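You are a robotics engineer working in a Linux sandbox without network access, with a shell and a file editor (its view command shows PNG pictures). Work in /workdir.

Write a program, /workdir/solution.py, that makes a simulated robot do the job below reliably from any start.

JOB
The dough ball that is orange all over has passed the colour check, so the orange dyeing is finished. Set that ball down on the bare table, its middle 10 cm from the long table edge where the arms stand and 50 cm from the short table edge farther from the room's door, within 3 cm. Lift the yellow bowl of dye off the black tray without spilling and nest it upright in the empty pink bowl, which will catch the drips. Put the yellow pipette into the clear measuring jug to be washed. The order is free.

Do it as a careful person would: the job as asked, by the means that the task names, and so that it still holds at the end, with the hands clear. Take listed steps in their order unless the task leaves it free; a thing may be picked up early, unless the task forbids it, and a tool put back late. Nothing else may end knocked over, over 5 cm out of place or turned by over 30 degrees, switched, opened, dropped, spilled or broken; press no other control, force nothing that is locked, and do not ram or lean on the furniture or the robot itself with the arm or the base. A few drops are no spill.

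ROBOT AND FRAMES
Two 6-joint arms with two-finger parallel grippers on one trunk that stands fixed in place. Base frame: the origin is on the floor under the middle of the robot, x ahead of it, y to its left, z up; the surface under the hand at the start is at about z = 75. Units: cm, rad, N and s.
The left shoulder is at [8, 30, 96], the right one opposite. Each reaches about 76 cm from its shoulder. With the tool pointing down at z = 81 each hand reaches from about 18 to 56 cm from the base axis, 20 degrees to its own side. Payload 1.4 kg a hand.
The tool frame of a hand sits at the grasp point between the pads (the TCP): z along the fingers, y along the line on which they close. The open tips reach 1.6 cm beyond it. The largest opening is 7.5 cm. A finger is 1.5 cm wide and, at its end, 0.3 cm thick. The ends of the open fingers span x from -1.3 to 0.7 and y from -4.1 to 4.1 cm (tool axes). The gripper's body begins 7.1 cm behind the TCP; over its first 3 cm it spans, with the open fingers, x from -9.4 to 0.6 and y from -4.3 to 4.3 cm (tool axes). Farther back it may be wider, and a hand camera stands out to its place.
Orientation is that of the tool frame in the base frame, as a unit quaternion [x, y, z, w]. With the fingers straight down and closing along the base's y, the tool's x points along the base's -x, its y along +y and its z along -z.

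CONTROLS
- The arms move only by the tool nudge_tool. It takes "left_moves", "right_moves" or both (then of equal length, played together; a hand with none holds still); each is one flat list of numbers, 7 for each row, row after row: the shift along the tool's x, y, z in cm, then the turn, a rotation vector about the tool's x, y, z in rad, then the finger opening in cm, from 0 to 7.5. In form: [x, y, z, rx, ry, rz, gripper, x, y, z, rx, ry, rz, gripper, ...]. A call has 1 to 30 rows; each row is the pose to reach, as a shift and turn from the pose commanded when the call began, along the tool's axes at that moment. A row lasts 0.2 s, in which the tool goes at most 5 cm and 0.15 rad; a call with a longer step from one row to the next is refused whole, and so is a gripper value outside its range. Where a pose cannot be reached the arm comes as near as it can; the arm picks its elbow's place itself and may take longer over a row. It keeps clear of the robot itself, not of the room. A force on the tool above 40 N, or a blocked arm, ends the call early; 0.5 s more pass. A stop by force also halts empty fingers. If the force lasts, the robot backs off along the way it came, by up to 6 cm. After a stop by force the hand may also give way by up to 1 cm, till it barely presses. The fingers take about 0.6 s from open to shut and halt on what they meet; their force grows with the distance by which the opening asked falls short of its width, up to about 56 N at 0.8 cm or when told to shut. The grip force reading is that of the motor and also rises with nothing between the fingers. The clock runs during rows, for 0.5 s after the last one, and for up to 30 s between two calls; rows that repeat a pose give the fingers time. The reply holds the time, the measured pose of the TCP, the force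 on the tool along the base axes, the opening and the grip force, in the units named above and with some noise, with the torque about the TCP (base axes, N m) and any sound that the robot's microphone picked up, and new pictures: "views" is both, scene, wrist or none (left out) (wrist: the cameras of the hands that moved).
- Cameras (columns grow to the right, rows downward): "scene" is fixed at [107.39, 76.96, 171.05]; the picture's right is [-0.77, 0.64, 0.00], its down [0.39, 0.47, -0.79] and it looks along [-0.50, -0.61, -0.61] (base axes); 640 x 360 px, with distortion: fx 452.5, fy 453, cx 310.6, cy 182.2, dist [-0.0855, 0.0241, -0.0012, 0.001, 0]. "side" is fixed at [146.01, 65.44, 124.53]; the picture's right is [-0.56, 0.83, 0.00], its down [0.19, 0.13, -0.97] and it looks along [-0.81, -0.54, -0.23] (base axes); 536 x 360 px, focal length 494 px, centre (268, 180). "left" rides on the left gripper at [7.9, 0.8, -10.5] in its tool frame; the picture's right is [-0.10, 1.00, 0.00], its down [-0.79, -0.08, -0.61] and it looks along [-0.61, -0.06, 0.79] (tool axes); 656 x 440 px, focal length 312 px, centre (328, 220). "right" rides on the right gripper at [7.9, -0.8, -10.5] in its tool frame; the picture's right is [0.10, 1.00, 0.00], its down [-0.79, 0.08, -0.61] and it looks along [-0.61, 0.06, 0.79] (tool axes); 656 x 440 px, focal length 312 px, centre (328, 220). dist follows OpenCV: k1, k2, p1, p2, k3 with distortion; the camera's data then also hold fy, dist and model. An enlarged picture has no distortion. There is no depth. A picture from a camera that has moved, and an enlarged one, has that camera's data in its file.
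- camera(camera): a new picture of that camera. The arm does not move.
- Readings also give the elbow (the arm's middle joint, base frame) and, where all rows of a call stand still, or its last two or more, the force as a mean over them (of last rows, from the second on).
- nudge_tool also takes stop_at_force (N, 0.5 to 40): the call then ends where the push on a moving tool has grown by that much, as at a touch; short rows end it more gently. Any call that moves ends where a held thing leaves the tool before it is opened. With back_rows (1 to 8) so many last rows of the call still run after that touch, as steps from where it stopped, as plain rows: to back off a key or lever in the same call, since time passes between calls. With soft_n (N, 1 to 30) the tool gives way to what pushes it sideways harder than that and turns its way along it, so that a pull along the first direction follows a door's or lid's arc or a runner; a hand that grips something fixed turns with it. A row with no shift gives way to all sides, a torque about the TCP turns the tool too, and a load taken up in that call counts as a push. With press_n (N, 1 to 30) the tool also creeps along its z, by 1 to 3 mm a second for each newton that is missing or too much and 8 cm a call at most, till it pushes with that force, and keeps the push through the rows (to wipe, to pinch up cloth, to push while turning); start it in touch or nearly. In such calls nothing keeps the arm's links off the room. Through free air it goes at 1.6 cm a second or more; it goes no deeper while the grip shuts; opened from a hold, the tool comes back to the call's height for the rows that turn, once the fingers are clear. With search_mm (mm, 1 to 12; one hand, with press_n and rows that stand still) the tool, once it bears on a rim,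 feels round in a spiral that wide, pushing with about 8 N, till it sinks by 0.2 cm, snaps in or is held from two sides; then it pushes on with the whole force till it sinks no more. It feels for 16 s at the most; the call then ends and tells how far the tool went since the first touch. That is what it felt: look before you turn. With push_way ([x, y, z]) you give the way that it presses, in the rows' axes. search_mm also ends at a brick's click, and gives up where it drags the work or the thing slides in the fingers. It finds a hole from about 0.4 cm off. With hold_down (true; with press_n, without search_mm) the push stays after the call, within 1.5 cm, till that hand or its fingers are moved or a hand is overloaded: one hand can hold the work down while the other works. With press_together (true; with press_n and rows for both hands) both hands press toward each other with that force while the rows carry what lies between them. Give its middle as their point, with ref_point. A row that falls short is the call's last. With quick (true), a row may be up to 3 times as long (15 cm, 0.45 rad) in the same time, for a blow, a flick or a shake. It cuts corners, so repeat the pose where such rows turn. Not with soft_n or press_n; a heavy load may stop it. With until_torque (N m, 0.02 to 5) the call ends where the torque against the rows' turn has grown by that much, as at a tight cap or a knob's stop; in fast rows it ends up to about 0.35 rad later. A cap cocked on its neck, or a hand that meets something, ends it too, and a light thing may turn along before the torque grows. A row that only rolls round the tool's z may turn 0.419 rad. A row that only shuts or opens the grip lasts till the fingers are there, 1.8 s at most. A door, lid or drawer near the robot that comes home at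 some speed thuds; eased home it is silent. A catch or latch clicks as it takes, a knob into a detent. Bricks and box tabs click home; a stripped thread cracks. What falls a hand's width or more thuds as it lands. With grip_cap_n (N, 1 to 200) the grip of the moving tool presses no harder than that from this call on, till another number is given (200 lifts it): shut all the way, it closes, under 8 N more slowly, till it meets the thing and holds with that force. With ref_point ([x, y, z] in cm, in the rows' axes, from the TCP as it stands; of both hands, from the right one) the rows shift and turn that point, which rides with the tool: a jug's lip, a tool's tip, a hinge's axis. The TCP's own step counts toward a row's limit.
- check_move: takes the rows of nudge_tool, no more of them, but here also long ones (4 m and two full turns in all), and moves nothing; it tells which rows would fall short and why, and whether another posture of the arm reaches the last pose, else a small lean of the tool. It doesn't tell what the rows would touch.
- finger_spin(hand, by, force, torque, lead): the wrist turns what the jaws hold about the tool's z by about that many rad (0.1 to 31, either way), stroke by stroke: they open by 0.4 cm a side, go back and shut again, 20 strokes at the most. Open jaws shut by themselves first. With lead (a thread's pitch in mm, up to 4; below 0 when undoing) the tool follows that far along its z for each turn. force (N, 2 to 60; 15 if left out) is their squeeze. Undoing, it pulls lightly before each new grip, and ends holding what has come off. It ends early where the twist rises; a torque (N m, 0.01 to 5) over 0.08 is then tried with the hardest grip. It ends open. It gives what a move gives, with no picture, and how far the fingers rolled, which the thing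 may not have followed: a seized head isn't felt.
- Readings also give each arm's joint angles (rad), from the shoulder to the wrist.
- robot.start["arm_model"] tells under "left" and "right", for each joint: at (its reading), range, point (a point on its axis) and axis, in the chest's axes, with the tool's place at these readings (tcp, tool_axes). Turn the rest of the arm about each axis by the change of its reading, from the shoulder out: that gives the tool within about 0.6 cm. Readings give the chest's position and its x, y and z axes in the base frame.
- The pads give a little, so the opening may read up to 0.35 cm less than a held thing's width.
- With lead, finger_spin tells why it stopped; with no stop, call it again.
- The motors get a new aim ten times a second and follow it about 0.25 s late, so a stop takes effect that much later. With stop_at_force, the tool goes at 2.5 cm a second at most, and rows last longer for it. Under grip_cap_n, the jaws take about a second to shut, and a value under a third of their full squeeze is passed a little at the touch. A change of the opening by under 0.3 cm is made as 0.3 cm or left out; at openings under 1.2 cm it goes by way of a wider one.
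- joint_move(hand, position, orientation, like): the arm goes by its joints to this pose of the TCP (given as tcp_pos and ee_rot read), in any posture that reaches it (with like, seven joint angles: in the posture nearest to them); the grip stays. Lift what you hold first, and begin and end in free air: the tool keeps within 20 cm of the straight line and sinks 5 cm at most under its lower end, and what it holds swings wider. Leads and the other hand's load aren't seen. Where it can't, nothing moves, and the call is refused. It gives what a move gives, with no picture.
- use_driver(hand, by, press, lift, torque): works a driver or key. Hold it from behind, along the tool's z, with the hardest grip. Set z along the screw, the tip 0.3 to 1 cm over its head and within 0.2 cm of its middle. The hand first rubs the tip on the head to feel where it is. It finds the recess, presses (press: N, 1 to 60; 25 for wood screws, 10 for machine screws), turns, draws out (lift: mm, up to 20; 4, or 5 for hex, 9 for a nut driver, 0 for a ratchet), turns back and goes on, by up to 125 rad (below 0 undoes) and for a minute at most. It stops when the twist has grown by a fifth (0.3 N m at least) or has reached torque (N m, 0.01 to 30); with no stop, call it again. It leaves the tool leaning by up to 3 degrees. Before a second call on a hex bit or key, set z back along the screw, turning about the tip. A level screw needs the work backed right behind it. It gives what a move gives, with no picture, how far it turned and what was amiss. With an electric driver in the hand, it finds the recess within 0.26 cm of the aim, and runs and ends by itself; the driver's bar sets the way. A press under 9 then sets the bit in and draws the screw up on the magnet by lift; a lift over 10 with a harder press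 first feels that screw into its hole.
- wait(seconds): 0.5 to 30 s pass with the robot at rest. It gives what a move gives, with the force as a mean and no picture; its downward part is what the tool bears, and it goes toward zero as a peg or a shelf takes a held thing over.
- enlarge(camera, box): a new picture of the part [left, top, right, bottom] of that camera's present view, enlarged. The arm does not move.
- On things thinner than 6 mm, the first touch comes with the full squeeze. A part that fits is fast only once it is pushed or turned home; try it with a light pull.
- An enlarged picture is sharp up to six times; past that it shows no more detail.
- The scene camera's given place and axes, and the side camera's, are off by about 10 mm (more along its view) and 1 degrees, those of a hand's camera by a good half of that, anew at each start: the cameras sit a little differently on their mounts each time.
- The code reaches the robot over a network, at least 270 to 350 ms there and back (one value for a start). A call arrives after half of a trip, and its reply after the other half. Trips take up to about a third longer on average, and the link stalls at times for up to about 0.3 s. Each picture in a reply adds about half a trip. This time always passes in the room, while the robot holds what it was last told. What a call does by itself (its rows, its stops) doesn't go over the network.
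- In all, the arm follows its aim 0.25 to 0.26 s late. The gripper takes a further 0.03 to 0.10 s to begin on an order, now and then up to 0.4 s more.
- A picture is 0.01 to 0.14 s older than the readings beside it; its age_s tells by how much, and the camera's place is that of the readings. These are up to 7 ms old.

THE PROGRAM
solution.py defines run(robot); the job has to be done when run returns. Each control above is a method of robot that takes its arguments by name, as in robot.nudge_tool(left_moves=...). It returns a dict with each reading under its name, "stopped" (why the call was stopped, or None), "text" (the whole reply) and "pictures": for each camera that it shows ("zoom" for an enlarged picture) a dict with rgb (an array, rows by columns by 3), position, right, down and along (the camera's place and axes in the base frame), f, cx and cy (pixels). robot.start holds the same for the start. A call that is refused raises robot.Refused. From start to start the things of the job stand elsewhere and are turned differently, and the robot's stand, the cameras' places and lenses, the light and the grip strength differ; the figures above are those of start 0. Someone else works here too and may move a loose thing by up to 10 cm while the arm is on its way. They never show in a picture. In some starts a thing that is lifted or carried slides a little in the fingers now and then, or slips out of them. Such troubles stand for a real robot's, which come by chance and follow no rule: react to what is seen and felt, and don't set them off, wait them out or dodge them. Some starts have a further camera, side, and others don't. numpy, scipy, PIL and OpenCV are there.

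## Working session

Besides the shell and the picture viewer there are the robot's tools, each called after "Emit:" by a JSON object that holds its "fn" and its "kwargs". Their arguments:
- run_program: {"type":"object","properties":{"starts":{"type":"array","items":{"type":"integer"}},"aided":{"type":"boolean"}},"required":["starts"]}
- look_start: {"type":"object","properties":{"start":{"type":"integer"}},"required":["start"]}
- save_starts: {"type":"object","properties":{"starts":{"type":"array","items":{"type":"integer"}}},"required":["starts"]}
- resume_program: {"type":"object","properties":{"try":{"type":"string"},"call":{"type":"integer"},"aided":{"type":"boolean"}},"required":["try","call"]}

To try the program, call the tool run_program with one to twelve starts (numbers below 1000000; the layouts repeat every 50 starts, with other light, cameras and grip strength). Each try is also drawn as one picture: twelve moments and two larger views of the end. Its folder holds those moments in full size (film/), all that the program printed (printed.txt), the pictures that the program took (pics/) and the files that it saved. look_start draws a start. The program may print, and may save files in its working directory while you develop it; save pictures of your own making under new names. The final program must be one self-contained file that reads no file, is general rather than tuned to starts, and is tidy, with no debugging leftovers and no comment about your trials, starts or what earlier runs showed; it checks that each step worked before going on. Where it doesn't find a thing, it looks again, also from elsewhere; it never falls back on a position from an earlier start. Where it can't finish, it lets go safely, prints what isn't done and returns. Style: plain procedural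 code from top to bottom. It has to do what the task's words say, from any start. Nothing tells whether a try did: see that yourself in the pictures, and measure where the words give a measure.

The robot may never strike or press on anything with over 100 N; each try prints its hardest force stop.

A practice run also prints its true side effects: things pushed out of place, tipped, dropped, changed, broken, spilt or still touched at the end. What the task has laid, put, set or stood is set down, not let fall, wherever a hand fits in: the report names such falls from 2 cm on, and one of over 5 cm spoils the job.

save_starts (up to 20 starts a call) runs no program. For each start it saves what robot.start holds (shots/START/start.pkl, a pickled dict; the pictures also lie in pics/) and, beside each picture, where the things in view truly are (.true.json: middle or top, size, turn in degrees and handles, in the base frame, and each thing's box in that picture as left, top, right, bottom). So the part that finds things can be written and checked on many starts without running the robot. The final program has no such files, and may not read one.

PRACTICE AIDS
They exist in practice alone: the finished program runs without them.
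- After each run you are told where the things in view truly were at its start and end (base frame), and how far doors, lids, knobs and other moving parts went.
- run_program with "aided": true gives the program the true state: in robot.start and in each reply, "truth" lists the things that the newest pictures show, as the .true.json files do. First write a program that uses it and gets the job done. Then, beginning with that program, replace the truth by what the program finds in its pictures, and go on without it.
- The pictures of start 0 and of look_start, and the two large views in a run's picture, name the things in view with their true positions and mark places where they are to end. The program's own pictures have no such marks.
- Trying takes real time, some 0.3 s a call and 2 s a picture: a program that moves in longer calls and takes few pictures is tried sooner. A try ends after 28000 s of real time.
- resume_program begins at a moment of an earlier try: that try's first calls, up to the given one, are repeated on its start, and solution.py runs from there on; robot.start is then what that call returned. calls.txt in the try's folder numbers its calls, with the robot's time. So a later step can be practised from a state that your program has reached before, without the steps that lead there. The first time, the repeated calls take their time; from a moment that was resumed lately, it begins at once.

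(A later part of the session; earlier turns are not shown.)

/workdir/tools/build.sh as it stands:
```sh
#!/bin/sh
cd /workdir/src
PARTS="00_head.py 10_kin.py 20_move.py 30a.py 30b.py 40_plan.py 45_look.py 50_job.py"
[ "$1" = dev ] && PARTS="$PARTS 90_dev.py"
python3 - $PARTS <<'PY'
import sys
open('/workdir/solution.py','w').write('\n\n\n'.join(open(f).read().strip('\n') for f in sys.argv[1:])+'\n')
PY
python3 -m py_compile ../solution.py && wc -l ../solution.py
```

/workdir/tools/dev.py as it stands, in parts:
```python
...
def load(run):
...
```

View /workdir/out/seq.png

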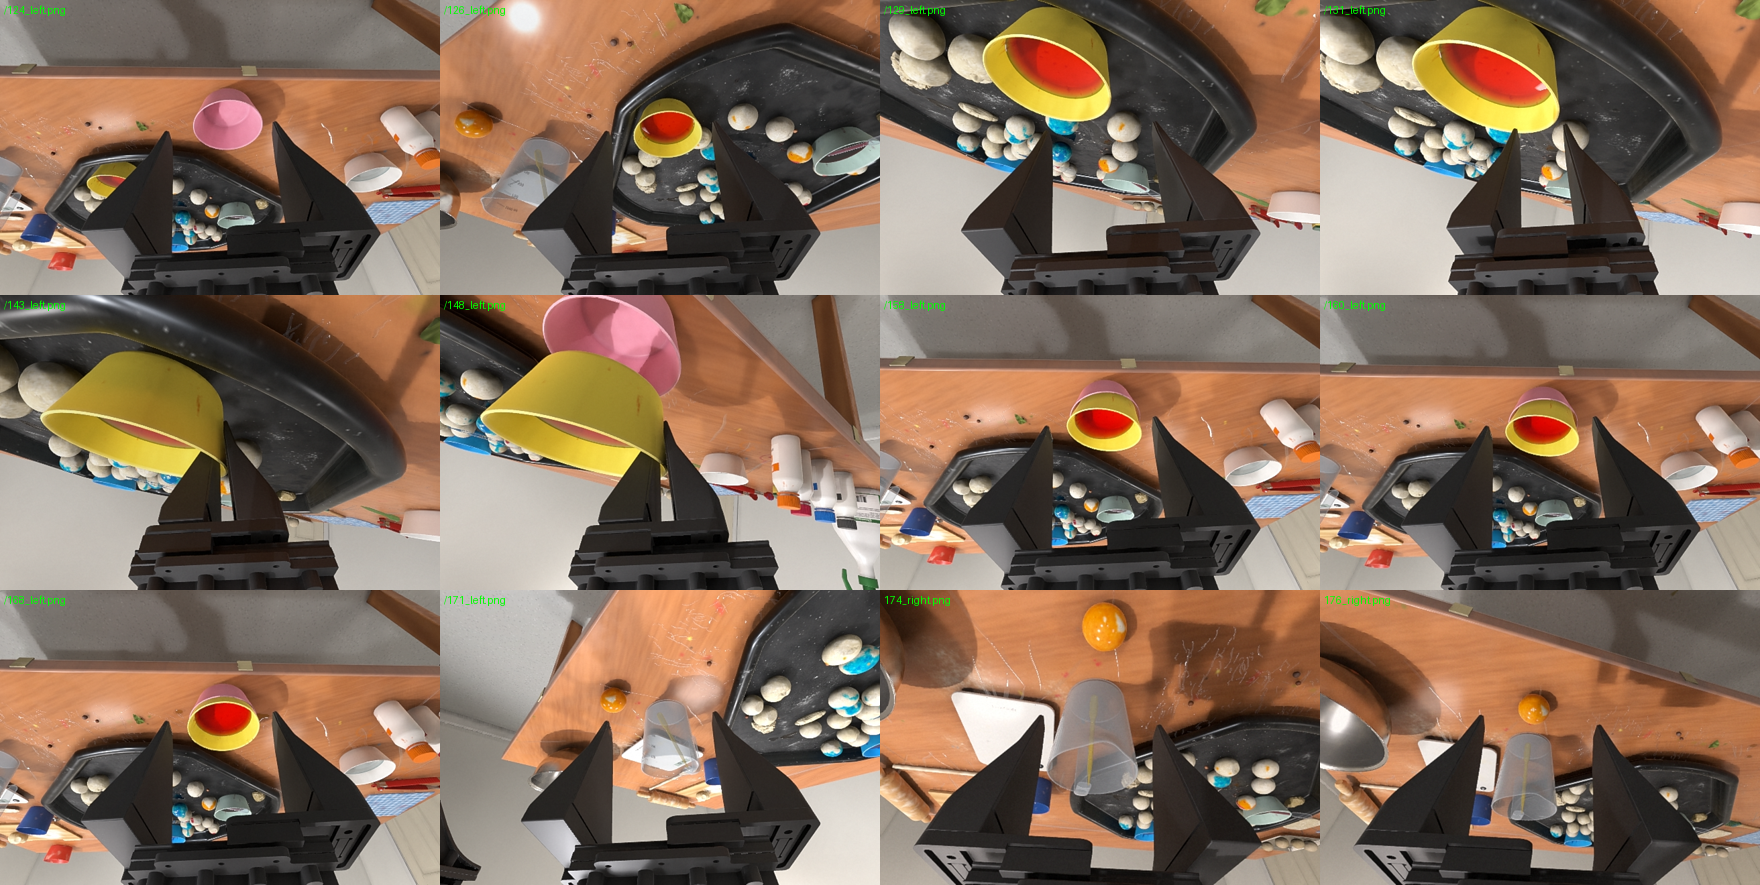

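```bash
cd /workdir && cp solution.py old/final_057.py && printf 'def run(robot):\n    robot.wait(seconds=1.0)\n' > solution.py && cat tools/resume.py && cat exps/chunk.py && ls exps
```

```text
# usage: resume.py checkpoint-name finish(0/1) RUN... ; builds solution.py that goes on from that checkpoint of whichever run is resumed
import sys,glob,base64,os,re,pickle,zlib
os.system('/workdir/tools/build.sh dev >/dev/null'); S={}
for run in sys.argv[3:]:
    f=sorted(glob.glob('/workdir/runs/%s/cp_%s_*.pkl'%(run,sys.argv[1])),key=lambda s:int(re.findall(r'\d+',s)[-1]))[int(os.environ.get("K",0))]
    w,a,st,n=pickle.load(open(f,'rb')); w.clutter=w.clutter.round(2)
    t=float([l.split()[1] for l in open('/workdir/runs/%s/calls.txt'%run) if l.split()[0]==str(n)][0])
    S[t]=base64.b64encode(zlib.compress(pickle.dumps((w,a,st,n)))); print(run,'call',n,t)
s=open('/workdir/solution.py').read().replace('STATE = None','STATE = (%r, %r, %r)'%(sys.argv[1],S,sys.argv[2]=='1'))
open('/workdir/solution.py','w').write(s); print(len(s))

_send = send
def send(arm, commands, **o):
    if 'straighten_bowl' in [f.name for f in traceback.extract_stack()] and len(commands) > 15 and tool_pose(arm)[0][2] < 88:
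        for k in range(0, len(commands), 2):
            _send(arm, commands[k:k + 2], **o)
            SPY.say('        ', [(t['centre'], t['yaw'], t['tilt']) for t in arm.reply['truth'] if t['name'] == 'plastic bowl' and t['centre'][1] < 55])
    else: _send(arm, commands, **o)
a.py
b.py
c.py
chunk.py
inject.py
multi.py
rest.py
seat.py
v0.py
v1.py
vA.py
vB.py
vC.py
```

Emit:
{"fn": "resume_program", "kwargs": {"try": "057_start303", "call": 131, "aided": true}}

```text
start 303: the program ran to its end; ended at 379 s after 1 calls; force stops 0; side effects: none; picture: runs/058_start303/film.png
truly, at the start (base frame, cm): all-orange dough ball middle [63.0, 20.0, 77.7], turned 90.0 degrees; craft table middle [102.0, 20.0, 37.5], turned 90.0 degrees; plastic bowl middle [66.0, 9.0, 78.0], turned 90.0 degrees; plastic bowl middle [46.1, 34.8, 77.7], turned 89.0 degrees; yellow pipette middle [42.1, -6.1, 75.5], turned 84.0 degrees; measuring jug middle [65.5, -20.0, 82.2], turned 0.0 degrees; scrap of dried leaf middle [50.8, 18.2, 75.2], turned 90.0 degrees; dark dried chickpea middle [51.3, 9.8, 75.3], turned 90.0 degrees; dark dried chickpea middle [50.1, 7.9, 75.4], turned 90.0 degrees; steel mixing bowl middle [57.0, -54.0, 80.2], turned 90.0 degrees; yellow pipette bulb middle [42.3, -0.7, 75.7], slid to -0.0 (shut 0.0, open 0.6); orange-dotted dough ball middle [70.5, 22.0, 77.4], turned 90.0 degrees; dark dried chickpea middle [59.4, -4.1, 75.4], turned 90.0 degrees; lid middle [47.5, 67.0, 86.1], turned 98.0 degrees; orange-flecked dough ball middle [72.5, 13.2, 77.4], turned 90.0 degrees; dye bottle middle [47.5, 67.0, 80.8], turned 98.0 degrees
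truly, at the end (base frame, cm): all-orange dough ball middle [50.6, -22.2, 77.4], turned 60.0 degrees; craft table middle [102.0, 20.0, 37.5], turned 90.0 degrees; plastic bowl middle [45.7, 34.6, 80.4], turned 89.0 degrees; plastic bowl middle [45.9, 34.5, 77.7], turned 90.0 degrees; yellow pipette middle [65.7, -19.9, 82.0], turned -170.0 degrees; measuring jug middle [65.5, -20.0, 82.2], turned 0.0 degrees; scrap of dried leaf middle [50.8, 18.2, 75.2], turned 90.0 degrees; lid middle [47.5, 67.0, 86.1], turned 98.0 degrees; dye bottle middle [47.5, 67.0, 80.8], turned 98.0 degrees; dark dried chickpea middle [51.3, 9.8, 75.3], turned 90.0 degrees; dark dried chickpea middle [50.1, 7.9, 75.4], turned 90.0 degrees; orange-dotted dough ball middle [70.5, 22.0, 77.4], turned 90.0 degrees; steel mixing bowl middle [57.0, -54.0, 80.2], turned 90.0 degrees; lid middle [48.7, 73.8, 86.1], turned 80.0 degrees; dye bottle middle [48.7, 73.8, 80.8], turned 80.0 degrees; split dough ball middle [77.1, 28.1, 77.4], turned 90.0 degrees
truly, parts that move: yellow pipette bulb slides from 0 (shut) to 6 (open) mm: -0 at the start, -0 to -0 on the way, -0 at the end; kitchen scale tare button slides from 0 (shut) to 2 (open) mm: -0 at the start, -0 to -0 on the way, -0 at the end
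```

```bash
cd /workdir && cat > solution.py <<'E'
def run(robot):
    s = robot.start
    print({k: v for k, v in s.items() if k.startswith('left') or k in ('time', 'stopped')})
    r = robot.camera(camera='left')
    print([t for t in r['truth'] if t['name'] == 'plastic bowl'])
    r = robot.camera(camera='side')
    print([t for t in r['truth'] if t['name'] == 'plastic bowl'])
E
cat exps/multi.py; cat tools/multi.sh; head -50 exps/vC.py
```

```text
TRIALS = 9
def truth_pair():
    out = {}
    for t in SPY.last.get('truth', []):
        if t['name'] == 'plastic bowl' and t['centre'][1] < 55: out['Y' if t['size'][0] > 11.75 else 'P'] = (np.array(t['centre'], float), t['yaw'], t.get('tilt', 0))
    return out
_note = Spy.note
def note(s, r):
    s.last = r; _note(s, r)
Spy.note = note
def reporting(name):
    f = globals()[name]
    def g(w, *a):
        T0 = truth_pair(); r = f(w, *a); T2 = truth_pair()
        try: SPY.say('TRIAL', name, SPY.n, 'shift %.1f' % apart(T2['P'][0], T0['P'][0]), 'yaw %.0f' % wrapped(T2['P'][1] - T0['P'][1]), 'end %.1f t%d' % (T2['Y'][0][2], T2['Y'][2]))
        except KeyError: SPY.say('TRIAL', name, 'unseen')
        return r
    globals()[name] = g
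reporting('let_bowl_in'); reporting('straighten_bowl')
def unnest(w, home):
    arm = w.arms[0]; make_way(w, arm)
    globals()["DEEP_PINCH"] = 1.35; g = bowl_grasps(arm, at_height(w.things["yellow"].middle, NESTED_RISE)); globals()["DEEP_PINCH"] = 3.5
    plan = plan_transfer(w, arm, 'yellow', g, round_places(home), obstacles(w, 'yellow', 'pink'))
    if not plan: return False
    arm.opening = BOWL_OPENING
    travel(arm, plan.tcp + 4 * UP, plan.frame, obstacles(w)); settle(arm, plan.tcp, plan.frame, 3.0)
    if not grip(w, 'yellow', arm, plan.tcp, plan.frame): return False
    lift_bowl(arm)
    if truth_pair()['P'][0][2] > 78.5:
        SPY.say('TRIAL stuck'); P, R = arm.held.put_back; move(arm, P - 0.3 * UP, R, 2.0, touching=True); relax(arm); note_let_go(w, arm); back_off(arm, 'yellow'); arm.failed.append((plan.tcp, plan.frame)); return False
    rise(arm, 4.0, 3.0); look_at_held_bowl(arm)
    frame = turn(UP, plan.turn) @ levelled(arm)
    set_down(w, arm, home - frame @ arm.held.middle, frame, 6.0)
    return True
def _run(robot):
    w = SimpleNamespace(robot=robot, arms=[new_arm(robot, hand) for hand in SIDE], things={}, table=None, clutter=None, ball_set_down=False, bowl_dropped=False)
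    survey(w)
    carry_out(w, handle_ball, ball_done)
    home = w.things['yellow'].middle.copy()
    for k in range(TRIALS):
        SPY.k = k; w.arms[0].failed = []
        if not carry_out(w, handle_bowl, bowl_done) or w.bowl_dropped or k == TRIALS - 1: break
        if not any(guarded(w, lambda w: bowl_done(w) and unnest(w, home), False) for _ in range(3)): break
    SPY.say('TRIAL dropped' if w.bowl_dropped else 'TRIAL fin')
#!/bin/sh
/workdir/tools/build.sh dev >/dev/null; cat /workdir/exps/multi.py /workdir/exps/v$1.py >> /workdir/solution.py; python3 -m py_compile /workdir/solution.py
def SEAT(w, arm, upright):
    inward = unit(upright[2, 1] * upright[:, 1] * FLAT)
    for dip in range(15):
        tcp, frame = over_pink(w, arm, dipped(upright, dip), NESTED_RISE + RISE_PER_DIP * dip)
        tcp -= 0.068 * dip * inward
        lack = TABLE_Z + BOWL_HEIGHT + 0.3 - (tcp + hand_outline(arm.hand, arm.held.gap)[:6] @ frame.T)[:, 2].min()
        if lack <= 0:
            break
    move(arm, tcp, frame, 2.0, touching=True)
    move(arm, tcp - 0.3 * UP - 0.6 * arm.sag[:3], Rotation.from_rotvec(-0.6 * arm.sag[3:]).as_matrix() @ frame, 1.5, touching=True)
    arm.held, arm.sag = None, np.zeros(6)
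    w.things["yellow"] = new_thing(at_height(w.things["pink"].middle, NESTED_RISE))
    w.dip = dip
    return dip, lack, inward
def RELEASE(w, arm):
    set_fingers(arm, 0.0, 4, grip_cap_n=4.0)
    set_fingers(arm, finger_gap(arm) + 0.15, 2)
    set_fingers(arm, 3.0, 3)
```

Emit:
{"fn": "resume_program", "kwargs": {"try": "057_start303", "call": 131, "aided": true}}

```text
start 303: the program ran to its end; ended at 378 s after 2 calls; force stops 0; side effects: none; picture: runs/059_start303/film.png
truly, at the start (base frame, cm): all-orange dough ball middle [63.0, 20.0, 77.7], turned 90.0 degrees; craft table middle [102.0, 20.0, 37.5], turned 90.0 degrees; plastic bowl middle [66.0, 9.0, 78.0], turned 90.0 degrees; plastic bowl middle [46.1, 34.8, 77.7], turned 89.0 degrees; yellow pipette middle [42.1, -6.1, 75.5], turned 84.0 degrees; measuring jug middle [65.5, -20.0, 82.2], turned 0.0 degrees; scrap of dried leaf middle [50.8, 18.2, 75.2], turned 90.0 degrees; dark dried chickpea middle [51.3, 9.8, 75.3], turned 90.0 degrees; dark dried chickpea middle [50.1, 7.9, 75.4], turned 90.0 degrees; steel mixing bowl middle [57.0, -54.0, 80.2], turned 90.0 degrees; yellow pipette bulb middle [42.3, -0.7, 75.7], slid to -0.0 (shut 0.0, open 0.6); orange-dotted dough ball middle [70.5, 22.0, 77.4], turned 90.0 degrees; dark dried chickpea middle [59.4, -4.1, 75.4], turned 90.0 degrees; lid middle [47.5, 67.0, 86.1], turned 98.0 degrees; orange-flecked dough ball middle [72.5, 13.2, 77.4], turned 90.0 degrees; dye bottle middle [47.5, 67.0, 80.8], turned 98.0 degrees
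truly, at the end (base frame, cm): all-orange dough ball middle [50.6, -22.2, 77.4], turned 60.0 degrees; craft table middle [102.0, 20.0, 37.5], turned 90.0 degrees; plastic bowl middle [45.7, 34.6, 80.4], turned 89.0 degrees; plastic bowl middle [45.9, 34.5, 77.7], turned 90.0 degrees; yellow pipette middle [65.7, -19.9, 82.0], turned -170.0 degrees; measuring jug middle [65.5, -20.0, 82.2], turned 0.0 degrees; scrap of dried leaf middle [50.8, 18.2, 75.2], turned 90.0 degrees; lid middle [47.5, 67.0, 86.1], turned 98.0 degrees; dye bottle middle [47.5, 67.0, 80.8], turned 98.0 degrees; dark dried chickpea middle [50.1, 7.9, 75.4], turned 90.0 degrees; orange-dotted dough ball middle [70.5, 22.0, 77.4], turned 90.0 degrees; steel mixing bowl middle [57.0, -54.0, 80.2], turned 90.0 degrees; lid middle [48.7, 73.8, 86.1], turned 80.0 degrees; dye bottle middle [48.7, 73.8, 80.8], turned 80.0 degrees; split dough ball middle [77.1, 28.1, 77.4], turned 90.0 degrees; red-stained pipette bulb middle [81.1, 41.9, 82.3], slid to -0.0 (shut 0.0, open 0.6)
truly, parts that move: yellow pipette bulb slides from 0 (shut) to 6 (open) mm: -0 at the start, -0 to -0 on the way, -0 at the end; red-stained pipette bulb slides from 0 (shut) to 6 (open) mm: -0 at the start, -0 to -0 on the way, -0 at the end
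{'stopped': None, 'time': 377.4, 'left_tcp_pos': [41.75, 37.96, 86.55], 'left_ee_rot': [0.331, 0.943, 0.009, -0.011], 'left_force': [-0.7, -1.2, 1.0], 'left_torque': [-0.03, -0.01, 0.03], 'left_finger_gap': 0.0, 'left_grasp_force': 0.1, 'left_joint angles': [-0.12, 0.553, 0.0, 1.581, 1.018, 1.597, -0.796], 'left_elbow': [21.72, 31.93, 118.51], "left joints allow a turn about the tool's z of": [1.222, -2.967]}
[{'name': 'plastic bowl', 'centre': [45.7, 34.6, 80.4], 'size': [11.9, 11.7, 5.5], 'yaw': 89.0, 'tilt': 13, 'foot_top_z': [75.9, 84.9]}, {'name': 'plastic bowl', 'centre': [45.9, 34.5, 77.7], 'size': [11.6, 11.4, 5.5], 'yaw': 90.0, 'tilt': 0, 'foot_top_z': [75.0, 80.5]}]
[{'name': 'plastic bowl', 'centre': [45.7, 34.6, 80.4], 'size': [11.9, 11.7, 5.5], 'yaw': 89.0, 'tilt': 13, 'foot_top_z': [75.9, 84.9]}, {'name': 'plastic bowl', 'centre': [45.9, 34.5, 77.7], 'size': [11.6, 11.4, 5.5], 'yaw': 90.0, 'tilt': 0, 'foot_top_z': [75.0, 80.5]}]
```

Emit:
{"fn": "resume_program", "kwargs": {"try": "057_start303", "call": 132, "aided": true}}

```text
start 303: the program ran to its end; ended at 384 s after 2 calls; force stops 0; side effects: yellow bowl is still touched; something was spilt; picture: runs/060_start303/film.png
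truly, at the start (base frame, cm): all-orange dough ball middle [63.0, 20.0, 77.7], turned 90.0 degrees; craft table middle [102.0, 20.0, 37.5], turned 90.0 degrees; plastic bowl middle [66.0, 9.0, 78.0], turned 90.0 degrees; plastic bowl middle [46.1, 34.8, 77.7], turned 89.0 degrees; yellow pipette middle [42.1, -6.1, 75.5], turned 84.0 degrees; measuring jug middle [65.5, -20.0, 82.2], turned 0.0 degrees; scrap of dried leaf middle [50.8, 18.2, 75.2], turned 90.0 degrees; dark dried chickpea middle [51.3, 9.8, 75.3], turned 90.0 degrees; dark dried chickpea middle [50.1, 7.9, 75.4], turned 90.0 degrees; steel mixing bowl middle [57.0, -54.0, 80.2], turned 90.0 degrees; yellow pipette bulb middle [42.3, -0.7, 75.7], slid to -0.0 (shut 0.0, open 0.6); orange-dotted dough ball middle [70.5, 22.0, 77.4], turned 90.0 degrees; dark dried chickpea middle [59.4, -4.1, 75.4], turned 90.0 degrees; lid middle [47.5, 67.0, 86.1], turned 98.0 degrees; orange-flecked dough ball middle [72.5, 13.2, 77.4], turned 90.0 degrees; dye bottle middle [47.5, 67.0, 80.8], turned 98.0 degrees
truly, at the end (base frame, cm): all-orange dough ball middle [50.6, -22.2, 77.4], turned 60.0 degrees; craft table middle [102.0, 20.0, 37.5], turned 90.0 degrees; plastic bowl middle [46.3, 34.7, 79.3], turned 86.0 degrees; plastic bowl middle [46.3, 34.7, 77.7], turned 86.0 degrees; yellow pipette middle [65.7, -19.9, 82.0], turned -170.0 degrees; measuring jug middle [65.5, -20.0, 82.2], turned 0.0 degrees; scrap of dried leaf middle [50.8, 18.2, 75.2], turned 90.0 degrees; lid middle [47.5, 67.0, 86.1], turned 98.0 degrees; dye bottle middle [47.5, 67.0, 80.8], turned 98.0 degrees; dark dried chickpea middle [50.1, 7.9, 75.4], turned 90.0 degrees; orange-dotted dough ball middle [70.5, 22.0, 77.4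], turned 90.0 degrees; steel mixing bowl middle [57.0, -54.0, 80.2], turned 90.0 degrees; lid middle [48.7, 73.8, 86.1], turned 80.0 degrees; dye bottle middle [48.7, 73.8, 80.8], turned 80.0 degrees; split dough ball middle [77.1, 28.1, 77.4], turned 90.0 degrees; plastic bowl middle [63.5, 70.0, 77.7], turned 90.0 degrees
truly, parts that move: yellow pipette bulb slides from 0 (shut) to 6 (open) mm: -0 at the start, -0 to -0 on the way, -0 at the end; red-stained pipette bulb slides from 0 (shut) to 6 (open) mm: -0 at the start, -0 to -0 on the way, -0 at the end
{'stopped': None, 'time': 382.4, 'left_tcp_pos': [41.57, 38.52, 83.69], 'left_ee_rot': [0.331, 0.944, 0.011, -0.008], 'left_force': [-2.2, -1.2, 2.1], 'left_mean force': [1.43, -0.19, 1.91], 'left_torque': [-0.01, 0.06, 0.07], 'left_finger_gap': 0.0, 'left_grasp_force': 0.0, 'left_joint angles': [-0.136, 0.585, 0.0, 1.653, 0.909, 1.599, -0.81], 'left_elbow': [22.4, 32.19, 118.0], "left joints allow a turn about the tool's z of": [1.222, -2.967]}
[{'name': 'plastic bowl', 'centre': [46.3, 34.7, 79.3], 'size': [11.9, 11.7, 5.5], 'yaw': 86.0, 'tilt': 0, 'foot_top_z': [76.6, 82.0]}, {'name': 'plastic bowl', 'centre': [46.3, 34.7, 77.7], 'size': [11.6, 11.4, 5.5], 'yaw': 86.0, 'tilt': 0, 'foot_top_z': [75.0, 80.5]}, {'name': 'plastic bowl', 'centre': [63.5, 70.0, 77.7], 'size': [11.6, 11.4, 5.5], 'yaw': 90.0, 'tilt': 0, 'foot_top_z': [75.0, 80.5]}]
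[{'name': 'plastic bowl', 'centre': [46.3, 34.7, 79.3], 'size': [11.9, 11.7, 5.5], 'yaw': 86.0, 'tilt': 0, 'foot_top_z': [76.6, 82.0]}, {'name': 'plastic bowl', 'centre': [46.3, 34.7, 77.7], 'size': [11.6, 11.4, 5.5], 'yaw': 86.0, 'tilt': 0, 'foot_top_z': [75.0, 80.5]}, {'name': 'plastic bowl', 'centre': [63.5, 70.0, 77.7], 'size': [11.6, 11.4, 5.5], 'yaw': 90.0, 'tilt': 0, 'foot_top_z': [75.0, 80.5]}]
```

```bash
cd /workdir && cp old/final_057.py solution.py; for f in seat v0 v1 vA vB; do echo "## $f"; cat exps/$f.py; done; cat tools/dips.py | head -30; grep -n "def straighten_bowl" -A32 old/v050/50_job.py; grep -n "def plan_straightening" -A22 old/v050/40_plan.py
```

```text
## seat

def seat(w, arm, upright, shift=0.068, margin=0.3):
    inward = unit(upright[2, 1] * upright[:, 1] * FLAT)
    for dip in range(MOST_DIP + 1):
        tcp, frame = over_pink(w, arm, dipped(upright, dip), NESTED_RISE + RISE_PER_DIP * dip)
        tcp -= shift * dip * inward
        lack = TABLE_Z + BOWL_HEIGHT + margin - (tcp + hand_outline(arm.hand, arm.held.gap)[:6] @ frame.T)[:, 2].min()
        if lack <= 0:
            break
    SPY.say('   dip', dip, 'lack', float(lack))
    move(arm, tcp + max(lack, 0.0) * UP, frame, 2.0, touching=True)
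    arm.held, arm.sag = None, np.zeros(6)
    return tcp + max(lack, 0.0) * UP, frame, inward
## v0

## v1
def release_bowl(arm):
    set_fingers(arm, 0.0, 4, grip_cap_n=LIGHT_GRIP)
    if SPY.k % 2: set_fingers(arm, 0.0, 4, grip_cap_n=1.0)
    g = finger_gap(arm)
    set_fingers(arm, g + 0.03, 3)
    if SPY.k % 2: set_fingers(arm, g + 0.35, 2)
    back_off(arm, "yellow")
## vA
SEAT = seat
def RELEASE(w, arm):
    set_fingers(arm, 0.0, 4, grip_cap_n=4.0)
    for opening in (1.3, 2.0): set_fingers(arm, opening, 2)
## vB
SEAT = seat
def RELEASE(w, arm):
    set_fingers(arm, 0.0, 4, grip_cap_n=4.0)
    set_fingers(arm, 4.0, 4)
import sys,glob,re,pickle
sys.path.insert(0,'/workdir/tools')
from rp import *
np.set_printoptions(precision=1,suppress=True,linewidth=200)
def vec(s): return np.array([float(x) for x in s.split()])
for d in sorted(x for a in sys.argv[1:] for x in glob.glob('/workdir/runs/%s*'%a)):
    for f in glob.glob(d+'/cp_let_bowl_in_*.pkl'):
        w,(arm,upright),st,n=pickle.load(open(f,'rb'))
        for dip in range(30):
            tcp, frame = over_pink(w, arm, dipped(upright, dip), NESTED_RISE + RISE_PER_DIP * dip)
            tcp -= PIVOT_HEIGHT * (frame @ arm.held.up) * FLAT
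            cl=(tcp + hand_outline(arm.hand, finger_gap(arm))[:6] @ frame.T)[:, 2].min() - TABLE_Z - BOWL_HEIGHT
            if dip==15: cl15=cl
            if cl>0.3: break
        if dip<=15: cl15=cl
        tips=(hand_outline(arm.hand, finger_gap(arm))[:6]-arm.held.middle)@arm.held.up
        L=open(d+'/log.txt').read().split('\n'); i=[k for k,l in enumerate(L) if l.startswith('%d '%(n+1))][0]
        ev=[];P=None;T={};miss=None
        for k,l in enumerate(L):
            m=re.match(r'\s+TRUE (yellow|pink) \[(.*?)\] (\S+) ?(\S*)',l)
            if k>=i and re.match(r'\d',l):
                if 'let_bowl_in' not in l: break
                ph='open' if 'back_off>set_f' in l else 'back' if 'back_off' in l else 'ease' if 'set_f' in l else 'mv'
            if k>=i and 'miss' in l and ph=='mv': miss=vec(re.search(r'\[(.*?)\]',l)[1])[2]
            if m:
                c=vec(m[2])
                if k>=i and m[1]=='pink': ev.append('%s:P%.1f'%(ph,np.linalg.norm(c-T['pink'])))
                if k>=i and m[1]=='yellow' and ph!='mv': ev.append('%s:t%s'%(ph,m[4] or 0))
                T[m[1]]=c
        print(d.split('/')[-1],'depth %.1f'%(BOWL_HEIGHT-tips.min()),'dip',dip,'clear %.1f'%cl15,'sagz %.1f'%arm.sag[2],'actual %.1f'%(cl15-0.3-0.6*arm.sag[2]+miss),*ev)
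289:def straighten_bowl(w):
290-    """Take the leaning bowl lightly by the high side of its rim, and bring that down till it is all but upright."""
291-    plan = best_of(plan_straightening(w, arm) for arm in w.arms)
292-    if plan is None:
293-        return False
294-    arm, i, leaning = plan.arm, plan.index, straightening_grasps(w, plan.arm)[0]
295-    make_way(w, arm)
296-    arm.opening = BOWL_OPENING
297-    travel(arm, leaning.tcp[i] + 4.0 * way_back(leaning.frame[i]), leaning.frame[i], obstacles(w), 8.0)
298-    view, before = look(arm), w.things["yellow"]
299-    bowl = track(view, "yellow", view.hidden, before.middle, (1.0, 0.5, 10.0))
300-    if bowl and leans(bowl) and apart(bowl.middle, before.middle) < 1.5:
301-        note_nested(w, bowl)
302-        leaning, upright = straightening_grasps(w, arm)
303-        settle(arm, leaning.tcp[i], leaning.frame[i], 3.0)
304-        if shut_on(arm, "yellow", LIGHT_GRIP):
305-            move(arm, upright.tcp[i] + 0.3 * UP, upright.frame[i], 1.2, touching=True)
306-        back_off(arm, "yellow")
307-    return True
308-
309-
310-def handle_bowl(w):
311-    if bowl_in_pink(w):
312-        return not leans(w.things["yellow"]) or straighten_bowl(w)
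313-    plan = look_for(w, "pink") and look_for(w, "yellow") and plan_bowl(w)
314-    grasp = plan and close_in(w, "yellow", plan)
315-    if grasp:
316-        arm, (tcp, frame) = plan.arm, grasp
317-        settle(arm, tcp, frame, 3.0)
318-        if np.linalg.norm(tool_pose(arm)[0] - tcp) > 0.5:
319-            back_off(arm, "yellow")
320-        elif grip(w, "yellow", arm, tcp, dipped(frame, np.degrees(np.arcsin(abs(frame[2, 1]))) - BOWL_SLOPE)):
321-            lift_bowl(arm)
142:def plan_straightening(w, arm):
143-    """Which of the straightening grasps suits this arm best, on the high side of the rim; or None."""
144-    leaning, upright = straightening_grasps(w, arm)
145-    ease = np.minimum(*(grasp_ease(arm, grasps, obstacles(w, "yellow", "pink")) for grasps in (leaning, upright)))
146-    drop = (leaning.tcp - upright.tcp)[:, 2]
147-    score = np.where(ease < LEAST_EASE, -np.inf, ease - leaning.cost + 3.0 * drop)
148-    return SimpleNamespace(arm=arm, index=np.argmax(score), score=score.max()) if ease.max() >= LEAST_EASE else None
149-
150-
151-def plan_nesting(w, arm):
152-    """The turn of the hand, as near as may be to its present one, with which the held bowl goes into the pink one."""
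153-    angle = np.arange(-120, 121, 5.0)
154-    frame = turn(UP, angle) @ levelled(arm)
155-    tcp = at_height(w.things["pink"].middle, NESTED_RISE) - frame @ arm.held.middle
156-    ease = grasp_ease(arm, options(tcp=tcp, frame=frame, opening=BOWL_OPENING), obstacles(w, "pink"))
157-    return frame[np.argmax(ease - 0.004 * abs(angle))] if ease.max() > 0.3 else None
158-
159-
160-def plan_insertion(w, arm, end, axis):
161-    """How to stand a held pipette in the jug, given its lower end and its axis in tool axes."""
162-    jug, things = w.things["jug"].middle, obstacles(w, "pipette")
163-    swerve, tilt, ahead, short = combinations(np.arange(-20, 21, 10), np.arange(25, 76, 5), np.arange(-4, 3.1), [0, 0.7, 1.4, 2.5])
164-    heading = heading_to(arm.hand, jug) + swerve
```

```bash
cd /workdir && ls runs/056_start274 runs/054_start110 runs/055_start110 | grep -v pics; grep -n "straighten_bowl" -B3 -A3 runs/056_start274/log.txt | cut -c1-190 | head -50; grep -n "straighten_bowl" -A3 runs/054_start110/log.txt | cut -c1-190 | head -40;  grep -n "straighten_bowl" -A2 runs/055_start110/log.txt | cut -c1-150 | tail -50
```

```text
runs/054_start110:
calls.txt
cp_handle_ball_26.pkl
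cp_handle_ball_45.pkl
cp_handle_bowl_132.pkl
cp_handle_bowl_165.pkl
cp_handle_bowl_202.pkl
cp_handle_bowl_234.pkl
cp_handle_bowl_264.pkl
cp_handle_bowl_296.pkl
cp_handle_bowl_328.pkl
cp_handle_bowl_382.pkl
cp_handle_bowl_414.pkl
cp_handle_bowl_446.pkl
cp_handle_bowl_477.pkl
cp_handle_bowl_506.pkl
cp_handle_bowl_538.pkl
cp_handle_bowl_568.pkl
cp_handle_bowl_600.pkl
cp_handle_bowl_66.pkl
cp_handle_bowl_99.pkl
cp_let_bowl_in_156.pkl
cp_let_bowl_in_225.pkl
cp_let_bowl_in_287.pkl
cp_let_bowl_in_351.pkl
cp_let_bowl_in_405.pkl
cp_let_bowl_in_469.pkl
cp_let_bowl_in_529.pkl
cp_let_bowl_in_591.pkl
cp_let_bowl_in_90.pkl
cp_nest_bowl_151.pkl
cp_nest_bowl_220.pkl
cp_nest_bowl_282.pkl
cp_nest_bowl_346.pkl
cp_nest_bowl_400.pkl
cp_nest_bowl_464.pkl
cp_nest_bowl_524.pkl
cp_nest_bowl_586.pkl
cp_nest_bowl_85.pkl
film
film.png
log.pkl
log.txt
printed.txt
solution.py
start.pkl
survey.pkl

runs/055_start110:
calls.txt
cp_handle_bowl_296.pkl
film
film.png
log.pkl
log.txt
printed.txt
solution.py
start.pkl

runs/056_start274:
calls.txt
cp_handle_ball_57.pkl
cp_handle_ball_78.pkl
cp_handle_bowl_130.pkl
cp_handle_bowl_140.pkl
cp_handle_bowl_97.pkl
cp_handle_pipette_24.pkl
cp_let_bowl_in_121.pkl
cp_nest_bowl_115.pkl
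film
film.png
log.pkl
log.txt
printed.txt
solution.py
start.pkl
survey.pkl
241-      lean [  1.35 -12.96] centre [46.24 23.19 80.25] pink [46.26 22.96 75.  ]
242-   PLAN_STRAIGHTENING arm=left score=2.0
243-   PLAN_STRAIGHTENING None
244:133 386.4 l handle_bowl>straighten_bowl>travel 30 [45.4 28.3 89.9] D41.3 t0 r-93 F [-5  0 -1] gap 0.06 0.1  
245:134 388.3 l handle_bowl>straighten_bowl>travel 5 [45.7 28.4 89.8] D41.5 t1 r-95 F [-3 -1  0] gap 0.06 0.1  
246:135 391.5 l handle_bowl>straighten_bowl>settle>settle>move 11 [46.  28.4 86.8] D40.3 t1 r-95 F [0 0 2] gap 0.06 0.1  
247-         settled [ 0.06  0.1  -0.1 ] 0.1 at [45.8  28.08 86.72]
248:136 397.0 l handle_bowl>straighten_bowl>move 23 [45.9 28.8 83.7] D39.1 t0 r-95 F [0 0 2] gap 0.06 0.1  
249-      TRUE yellow [46.9 26.4 79.3] 63.0 
250-      TRUE pink [46.9 26.4 77.7] -37.0 
251-         miss [ 0.  -0.1  0. ] 0.4 sag [ 0. -0.  0.]
252:137 400.3 l handle_bowl>straighten_bowl>rise>move 12 [45.9 28.8 90.8] D41.7 t1 r-94 F [ 0  0 -2] gap 0.06 0.0  
253-138 407.2 l bowl_done>bowl_in_pink>face>travel 30 [32.7 25.9 96.2] D34.3 t13 r-3 F [3 0 1] gap 7.5 0.1  
254-139 408.8 l bowl_done>bowl_in_pink>face>travel 3 [32.6 25.9 96.1] D34.3 t12 r-2 F [ 2 -1  1] gap 7.5 0.0  
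255-140 None camera left bowl_done>bowl_in_pink
180:102 283.9 l _run>handle_bowl>straighten_bowl>travel 30 [41.  33.8 90.5] D37.4 t1 r-97 F [-5 -2 -1] gap 0.04 0.0  
181:103 286.7 l _run>handle_bowl>straighten_bowl>travel 10 [42.3 34.  89.8] D37.9 t2 r-111 F [-3  0  0] gap 0.04 0.0  
182:104 289.8 l _run>handle_bowl>straighten_bowl>settle>settle>move 11 [42.6 33.8 86.9] D36.5 t1 r-112 F [0 0 2] gap 0.04 0.1  
183-         settled [ 0.12 -0.03 -0.07] 0.4 at [42.48 34.03 87.04]
184:105 295.6 l _run>handle_bowl>straighten_bowl>move 25 [42.  34.6 83.5] D35.1 t2 r-110 F [-1  0  2] gap 0.04 0.1  
185-      TRUE yellow [44.8 30.2 79.3] 83.0 
186-         miss [-0.1 -0.  -0. ] 0.4 sag [0.  0.  0.1]
187:106 298.8 l _run>handle_bowl>straighten_bowl>rise>move 12 [41.9 34.6 90.5] D37.9 t1 r-110 F [-1 -1 -3] gap 0.04 0.0  
188:TRIAL straighten_bowl 106 shift 0.1 yaw -2 end 79.3 t0
189-107 305.6 l _run>bowl_done>bowl_in_pink>face>travel 30 [31.2 30.7 95.5] D33.4 t10 r-5 F [5 0 2] gap 7.47 0.1  
190-108 307.8 l _run>bowl_done>bowl_in_pink>face>travel 7 [30.4 30.5 95.8] D32.8 t11 r1 F [3 1 1] gap 7.47 0.1  
191-109 None camera left _run>bowl_done>bowl_in_pink
--
312:168 463.5 l _run>handle_bowl>straighten_bowl>travel 30 [42.2 31.4 90.7] D38.3 t1 r-97 F [-4 -1 -2] gap 0.0 16.4  
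313:169 466.4 l _run>handle_bowl>straighten_bowl>travel 10 [43.6 31.4 90.1] D38.9 t1 r-112 F [-2  0 -1] gap 0.0 15.7  
314:170 469.4 l _run>handle_bowl>straighten_bowl>settle>settle>move 11 [43.7 31.7 87.2] D37.6 t1 r-112 F [0 0 2] gap 0.0 16.6  
315-         settled [ 0.09  0.03 -0.06] 0.2 at [43.64 31.66 87.32]
316:171 475.6 l _run>handle_bowl>straighten_bowl>move 27 [43.2 32.3 83.5] D35.9 t1 r-111 F [ 0 -1  2] gap 0.0 16.4  
317-      TRUE yellow [45.9 27.6 79.3] 26.0 
318-         miss [-0.  0. -0.] 0.1 sag [0.1 0.  0.1]
319:172 478.8 l _run>handle_bowl>straighten_bowl>rise>move 12 [43.2 32.2 90.5] D38.6 t1 r-111 F [ 0  0 -2] gap 0.0 16.2  
320:TRIAL straighten_bowl 172 shift 0.1 yaw 0 end 79.3 t0
321-173 485.7 l _run>bowl_done>bowl_in_pink>face>travel 30 [32.4 29.1 95.6] D34.0 t11 r-5 F [3 0 2] gap 7.44 0.0  
322-174 487.9 l _run>bowl_done>bowl_in_pink>face>travel 7 [31.5 29.  95.8] D33.6 t11 r0 F [1 1 0] gap 7.44 0.0  
323-175 None camera left _run>bowl_done>bowl_in_pink
--
444:237 643.6 l _run>handle_bowl>straighten_bowl>travel 20 [42.4 31.4 89.7] D41.6 t2 r51 F [-4  0 -2] gap 0.81 0.1  
445:238 646.6 l _run>handle_bowl>straighten_bowl>settle>settle>move 11 [42.4 31.  86.8] D40.2 t1 r51 F [0 0 1] gap 0.0 0.0  
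446-         settled [-0.01 -0.03 -0.06] 0.3 at [42.34 31.03 86.93]
447:239 652.2 l _run>handle_bowl>straighten_bowl>move 24 [42.2 31.6 83.6] D39.1 t1 r51 F [-1  0  3] gap 0.0 0.0  
448-      TRUE yellow [45.3 26.9 79.3] 2.0 
449-         miss [ 0.1 -0.1  0. ] 0.4 sag [0.1 0.  0. ]
450:240 655.4 l _run>handle_bowl>straighten_bowl>rise>move 12 [42.3 31.7 90.4] D41.7 t2 r52 F [ 0 -1 -3] gap 0.0 0.1  
451:TRIAL straighten_bowl 240 shift 0.0 yaw -2 end 79.3 t0
452-241 660.2 l _run>bowl_done>bowl_in_pink>face>travel 20 [30.9 28.3 95.8] D33.1 t11 r0 F [2 0 1] gap 7.51 0.0  
453-242 None camera left _run>bowl_done>bowl_in_pink
454-   NOTE_NESTED None
--
566:299 807.6 l _run>handle_bowl>straighten_bowl>travel 20 [41.8 30.5 89.4] D41.1 t2 r49 F [-8  0 -1] gap 0.0 15.0  
567:300 810.7 l _run>handle_bowl>straighten_bowl>settle>settle>move 11 [41.9 30.2 86.5] D39.8 t1 r49 F [-1  0  2] gap 0.0 14.2  
13:299 807.4 l <lambda>>handle_bowl>straighten_bowl>travel 21 [42.3 31.  89.8] D41.3 t2 r54 F [-1  0  0] gap 0.18 0.2  
14:300 810.5 l <lambda>>handle_bowl>straighten_bowl>settle>settle>move 11 [42.3 30.5 86.8] D40.0 t1 r54 F [-1  0  2] gap 0.0 14.7  
15-         settled [ 0.04 -0.06 -0.1 ] 0.2 at [42.28 30.48 86.92]
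16:301 811.7 l <lambda>>handle_bowl>straighten_bowl>move 2 [42.4 30.5 86.7] D40.0 t1 r54 F [0 0 1] gap 0.0 14.4  
17-         [([44.7, 26.4, 80.5], -16.0, 14), ([44.9, 26.2, 77.7], -140.0, 0)]
18:302 812.9 l <lambda>>handle_bowl>straighten_bowl>move 2 [42.3 30.5 86.4] D39.9 t1 r54 F [-4  2  1] gap 0.0 14.8  
19-         [([44.7, 26.4, 80.5], -16.0, 14), ([44.9, 26.2, 77.7], -140.0, 0)]
20:303 814.2 l <lambda>>handle_bowl>straighten_bowl>move 2 [42.2 30.8 85.9] D39.6 t2 r55 F [ 0 -1  2] gap 0.0 14.5  
21-      TRUE yellow [44.7 26.2 79.3] -20.0 
22-         [([44.7, 26.2, 79.3], -20.0, 0), ([44.7, 26.2, 77.7], -140.0, 0)]
23:304 815.4 l <lambda>>handle_bowl>straighten_bowl>move 2 [42.2 30.9 85.7] D39.4 t1 r55 F [1 0 1] gap 0.0 14.3  
24-         [([44.7, 26.2, 79.3], -20.0, 0), ([44.7, 26.2, 77.7], -140.0, 0)]
25:305 816.6 l <lambda>>handle_bowl>straighten_bowl>move 2 [42.1 30.9 85.3] D39.2 t1 r55 F [ 0 -1  2] gap 0.0 14.9  
26-         [([44.7, 26.2, 79.3], -20.0, 0), ([44.7, 26.2, 77.7], -140.0, 0)]
27:306 817.8 l <lambda>>handle_bowl>straighten_bowl>move 2 [42.1 31.  84.9] D39.0 t1 r55 F [0 0 2] gap 0.0 15.4  
28-         [([44.7, 26.2, 79.3], -20.0, 0), ([44.7, 26.2, 77.7], -140.0, 0)]
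29:307 819.0 l <lambda>>handle_bowl>straighten_bowl>move 2 [42.2 31.1 84.5] D39.0 t1 r55 F [ 0 -1  1] gap 0.0 14.7  
30-         [([44.7, 26.2, 79.3], -20.0, 0), ([44.7, 26.2, 77.7], -140.0, 0)]
31:308 820.2 l <lambda>>handle_bowl>straighten_bowl>move 2 [42.  31.1 84.1] D38.7 t1 r55 F [ 1 -1  3] gap 0.0 14.8  
32-         [([44.7, 26.2, 79.3], -20.0, 0), ([44.7, 26.2, 77.7], -140.0, 0)]
33:309 821.4 l <lambda>>handle_bowl>straighten_bowl>move 2 [42.  31.3 83.8] D38.7 t1 r55 F [-1  0  2] gap 0.0 14.8  
34-         [([44.7, 26.2, 79.3], -20.0, 0), ([44.7, 26.2, 77.7], -140.0, 0)]
35:310 822.6 l <lambda>>handle_bowl>straighten_bowl>move 2 [42.  31.3 83.6] D38.6 t1 r55 F [ 0 -1  2] gap 0.0 14.7  
36-         [([44.7, 26.2, 79.3], -20.0, 0), ([44.7, 26.2, 77.7], -140.0, 0)]
37:311 823.8 l <lambda>>handle_bowl>straighten_bowl>move 2 [42.  31.3 83.6] D38.6 t1 r55 F [0 0 3] gap 0.0 14.2  
38-         [([44.7, 26.2, 79.3], -20.0, 0), ([44.7, 26.2, 77.7], -140.0, 0)]
39:312 825.0 l <lambda>>handle_bowl>straighten_bowl>move 2 [42.  31.3 83.6] D38.6 t1 r55 F [0 0 1] gap 0.0 14.5  
40-         [([44.7, 26.2, 79.3], -20.0, 0), ([44.7, 26.2, 77.7], -140.0, 0)]
41-         miss [0.  0.1 0. ] 0.1 sag [0.1 0.  0.1]
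42:313 828.2 l <lambda>>handle_bowl>straighten_bowl>rise>move 12 [42.  31.3 90.6] D41.3 t1 r55 F [ 0  0 -2] gap 0.0 14.7  
```

```bash
cd /workdir && K=1 python3 tools/resume.py handle_bowl 0 056_start274
```

```text
056_start274 call 130 376.7
162837
```

Emit:
{"fn": "resume_program", "kwargs": {"try": "056_start274", "call": 130, "aided": true}}

```text
start 274: the program ran to its end; ended at 401 s after 7 calls; force stops 0; side effects: none; picture: runs/061_start274/film.png
truly, at the start (base frame, cm): all-orange dough ball middle [63.0, 15.0, 77.7], turned 90.0 degrees; craft table middle [102.0, 15.0, 37.5], turned 90.0 degrees; plastic bowl middle [66.0, 4.0, 78.0], turned 90.0 degrees; plastic bowl middle [45.9, 23.0, 77.7], turned -10.0 degrees; yellow pipette middle [43.1, -7.2, 75.5], turned 104.0 degrees; measuring jug middle [65.5, -25.0, 82.2], turned 0.0 degrees; scrap of dried leaf middle [50.8, 13.2, 75.2], turned 90.0 degrees; dark dried chickpea middle [51.3, 4.8, 75.3], turned 90.0 degrees; dark dried chickpea middle [59.4, -9.1, 75.4], turned 90.0 degrees; dark dried chickpea middle [50.1, 2.9, 75.4], turned 90.0 degrees; lid middle [47.5, 62.0, 86.1], turned 98.0 degrees; dye bottle middle [47.5, 62.0, 80.8], turned 98.0 degrees; steel mixing bowl middle [57.0, -59.0, 80.2], turned 90.0 degrees; orange-dotted dough ball middle [70.5, 17.0, 77.4], turned 90.0 degrees; split dough ball middle [77.1, 23.1, 77.4], turned 90.0 degrees; lid middle [48.7, 68.8, 86.1], turned 80.0 degrees
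truly, at the end (base frame, cm): all-orange dough ball middle [50.9, -27.1, 77.4], turned 59.0 degrees; craft table middle [102.0, 15.0, 37.5], turned 90.0 degrees; plastic bowl middle [46.3, 23.2, 79.4], turned 90.0 degrees; plastic bowl middle [46.3, 23.2, 77.7], turned -12.0 degrees; yellow pipette middle [65.4, -24.8, 81.8], turned 179.0 degrees; measuring jug middle [65.5, -25.0, 82.2], turned 0.0 degrees; scrap of dried leaf middle [50.8, 13.2, 75.2], turned 90.0 degrees; dark dried chickpea middle [50.1, 2.9, 75.4], turned 90.0 degrees; orange-dotted dough ball middle [70.5, 17.0, 77.4], turned 90.0 degrees; lid middle [47.5, 62.0, 86.1], turned 98.0 degrees; split dough ball middle [77.1, 23.1, 77.4], turned 90.0 degrees; dye bottle middle [47.5, 62.0, 80.8], turned 98.0 degrees; orange-flecked dough ball middle [72.5, 8.2, 77.4], turned 90.0 degrees; steel mixing bowl middle [57.0, -59.0, 80.2], turned 90.0 degrees; blue-patched dough ball middle [77.2, 9.9, 77.5], turned 90.0 degrees; lid middle [48.7, 68.8, 86.1], turned 80.0 degrees
truly, parts that move: kitchen scale tare button slides from 0 (shut) to 2 (open) mm: -0 at the start, -0 to -0 on the way, -0 at the end
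```

```bash
cd /workdir && cut -c1-170 runs/061_start274/log.txt
```

```text
      TRUE all-orange dough ball [ 50.9 -27.1  77.4] 59.0 
      TRUE yellow [46.2 23.3 80.6] 97.0 14
      TRUE pink [46.2 23.1 77.7] -10.0 
      TRUE yellow pipette [ 65.4 -24.8  81.8] 179.0 57
      TRUE measuring jug [ 65.5 -25.   82.2] 0.0 
   PLAN_BOWL resumed
131 378.7 l <lambda>>handle_bowl>bowl_in_pink>face>travel 4 [32.5 25.9 95.9] D34.2 t12 r-2 F [-1  0  1] gap 7.5 0.1  
132 None camera left <lambda>>handle_bowl>bowl_in_pink
   NOTE_NESTED None
      lean [  1.75 -13.18] centre [46.21 23.2  80.32] pink [46.24 22.96 75.  ]
   PLAN_STRAIGHTENING arm=left score=2.0
   PLAN_STRAIGHTENING None
133 386.4 l <lambda>>handle_bowl>straighten_bowl>travel 30 [45.3 28.3 90. ] D41.1 t0 r-94 F [-4 -1 -2] gap 0.06 0.0  
134 388.3 l <lambda>>handle_bowl>straighten_bowl>travel 5 [45.6 28.3 89.9] D41.2 t0 r-96 F [-2 -1  0] gap 0.06 0.0  
135 391.5 l <lambda>>handle_bowl>straighten_bowl>settle>settle>move 11 [45.8 28.3 86.8] D40.0 t0 r-97 F [-1  0  2] gap 0.06 0.0  
         settled [-0.01  0.06 -0.17] 0.3 at [45.57 28.02 86.74]
136 397.0 l <lambda>>handle_bowl>straighten_bowl>move 23 [45.6 28.7 83.7] D38.9 t1 r-96 F [-1 -2  2] gap 0.06 0.0  
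      TRUE yellow [46.3 23.2 79.4] 90.0 
         miss [-0.1 -0.1  0. ] 0.6 sag [0.  0.  0.1]
137 400.3 l <lambda>>handle_bowl>straighten_bowl>rise>move 12 [45.6 28.8 90.7] D41.6 t1 r-96 F [ 0  1 -2] gap 0.06 0.1  
```

```bash
cd /workdir && grep -rl " ml" runs/056_start274 runs/054_start110 runs/057_start303 runs/060_start303 --include=*.txt --include=*.json 2>/dev/null | head; grep -rh " ml" runs/056_start274 runs/054_start110 --include=*.txt | head -5; python3 - <<'E'
import pickle
K=pickle.load(open('/workdir/runs/056_start274/log.pkl','rb'))
k=K[-1]
print(k.keys()); print([t['name'] for t in k['truth']]); print(k['text'])
print(set(kk for k in K for t in k['truth'] for kk in t))
print(set(t['name'] for k in K for t in k['truth']))
E
grep -h "\['" runs/05[46]_*/log.txt | grep -o "\['.*" | sed 's/[0-9.]\+/N/g' | sort | uniq -c | sort -rn | head
```

```text
dict_keys(['stopped', 'text', 'taken', 'truth', 'n', 'chain', 'play', 'things', 'held', 'pictures'])
['all-orange dough ball', 'craft table', 'plastic bowl', 'plastic bowl', 'yellow pipette', 'measuring jug', 'scrap of dried leaf', 'dark dried chickpea', 'steel mixing bowl', 'lid', 'dye bottle', 'orange-dotted dough ball']
taken
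{'moves', 'yaw', 'centre', 'now', 'axis', 'foot_top_z', 'shut_open', 'name', 'tilt', 'handles', 'size'}
{'steel mixing bowl', 'yellow pipette bulb', 'dented dough ball', 'craft table', 'all-orange dough ball', 'plain dough ball', 'split dough ball', 'blue-patched dough ball', 'kitchen scale', 'dark dried chickpea', 'dried chickpea', 'dye bottle', 'scrap of dried leaf', 'kitchen scale tare button', 'yellow pipette', 'blue-striped dough ball', 'plastic bowl', 'orange-flecked dough ball', 'orange-dotted dough ball', 'measuring jug', 'flat-sided dough ball', 'lid'}
     16 ['stops so far: N, the hardest at N N']
      1 ['heard: thud']
```

```bash
cd /workdir && cat > solution.py <<'E'
def run(robot):
    r = robot.camera(camera='scene')
E
```

```text
(no output)
```

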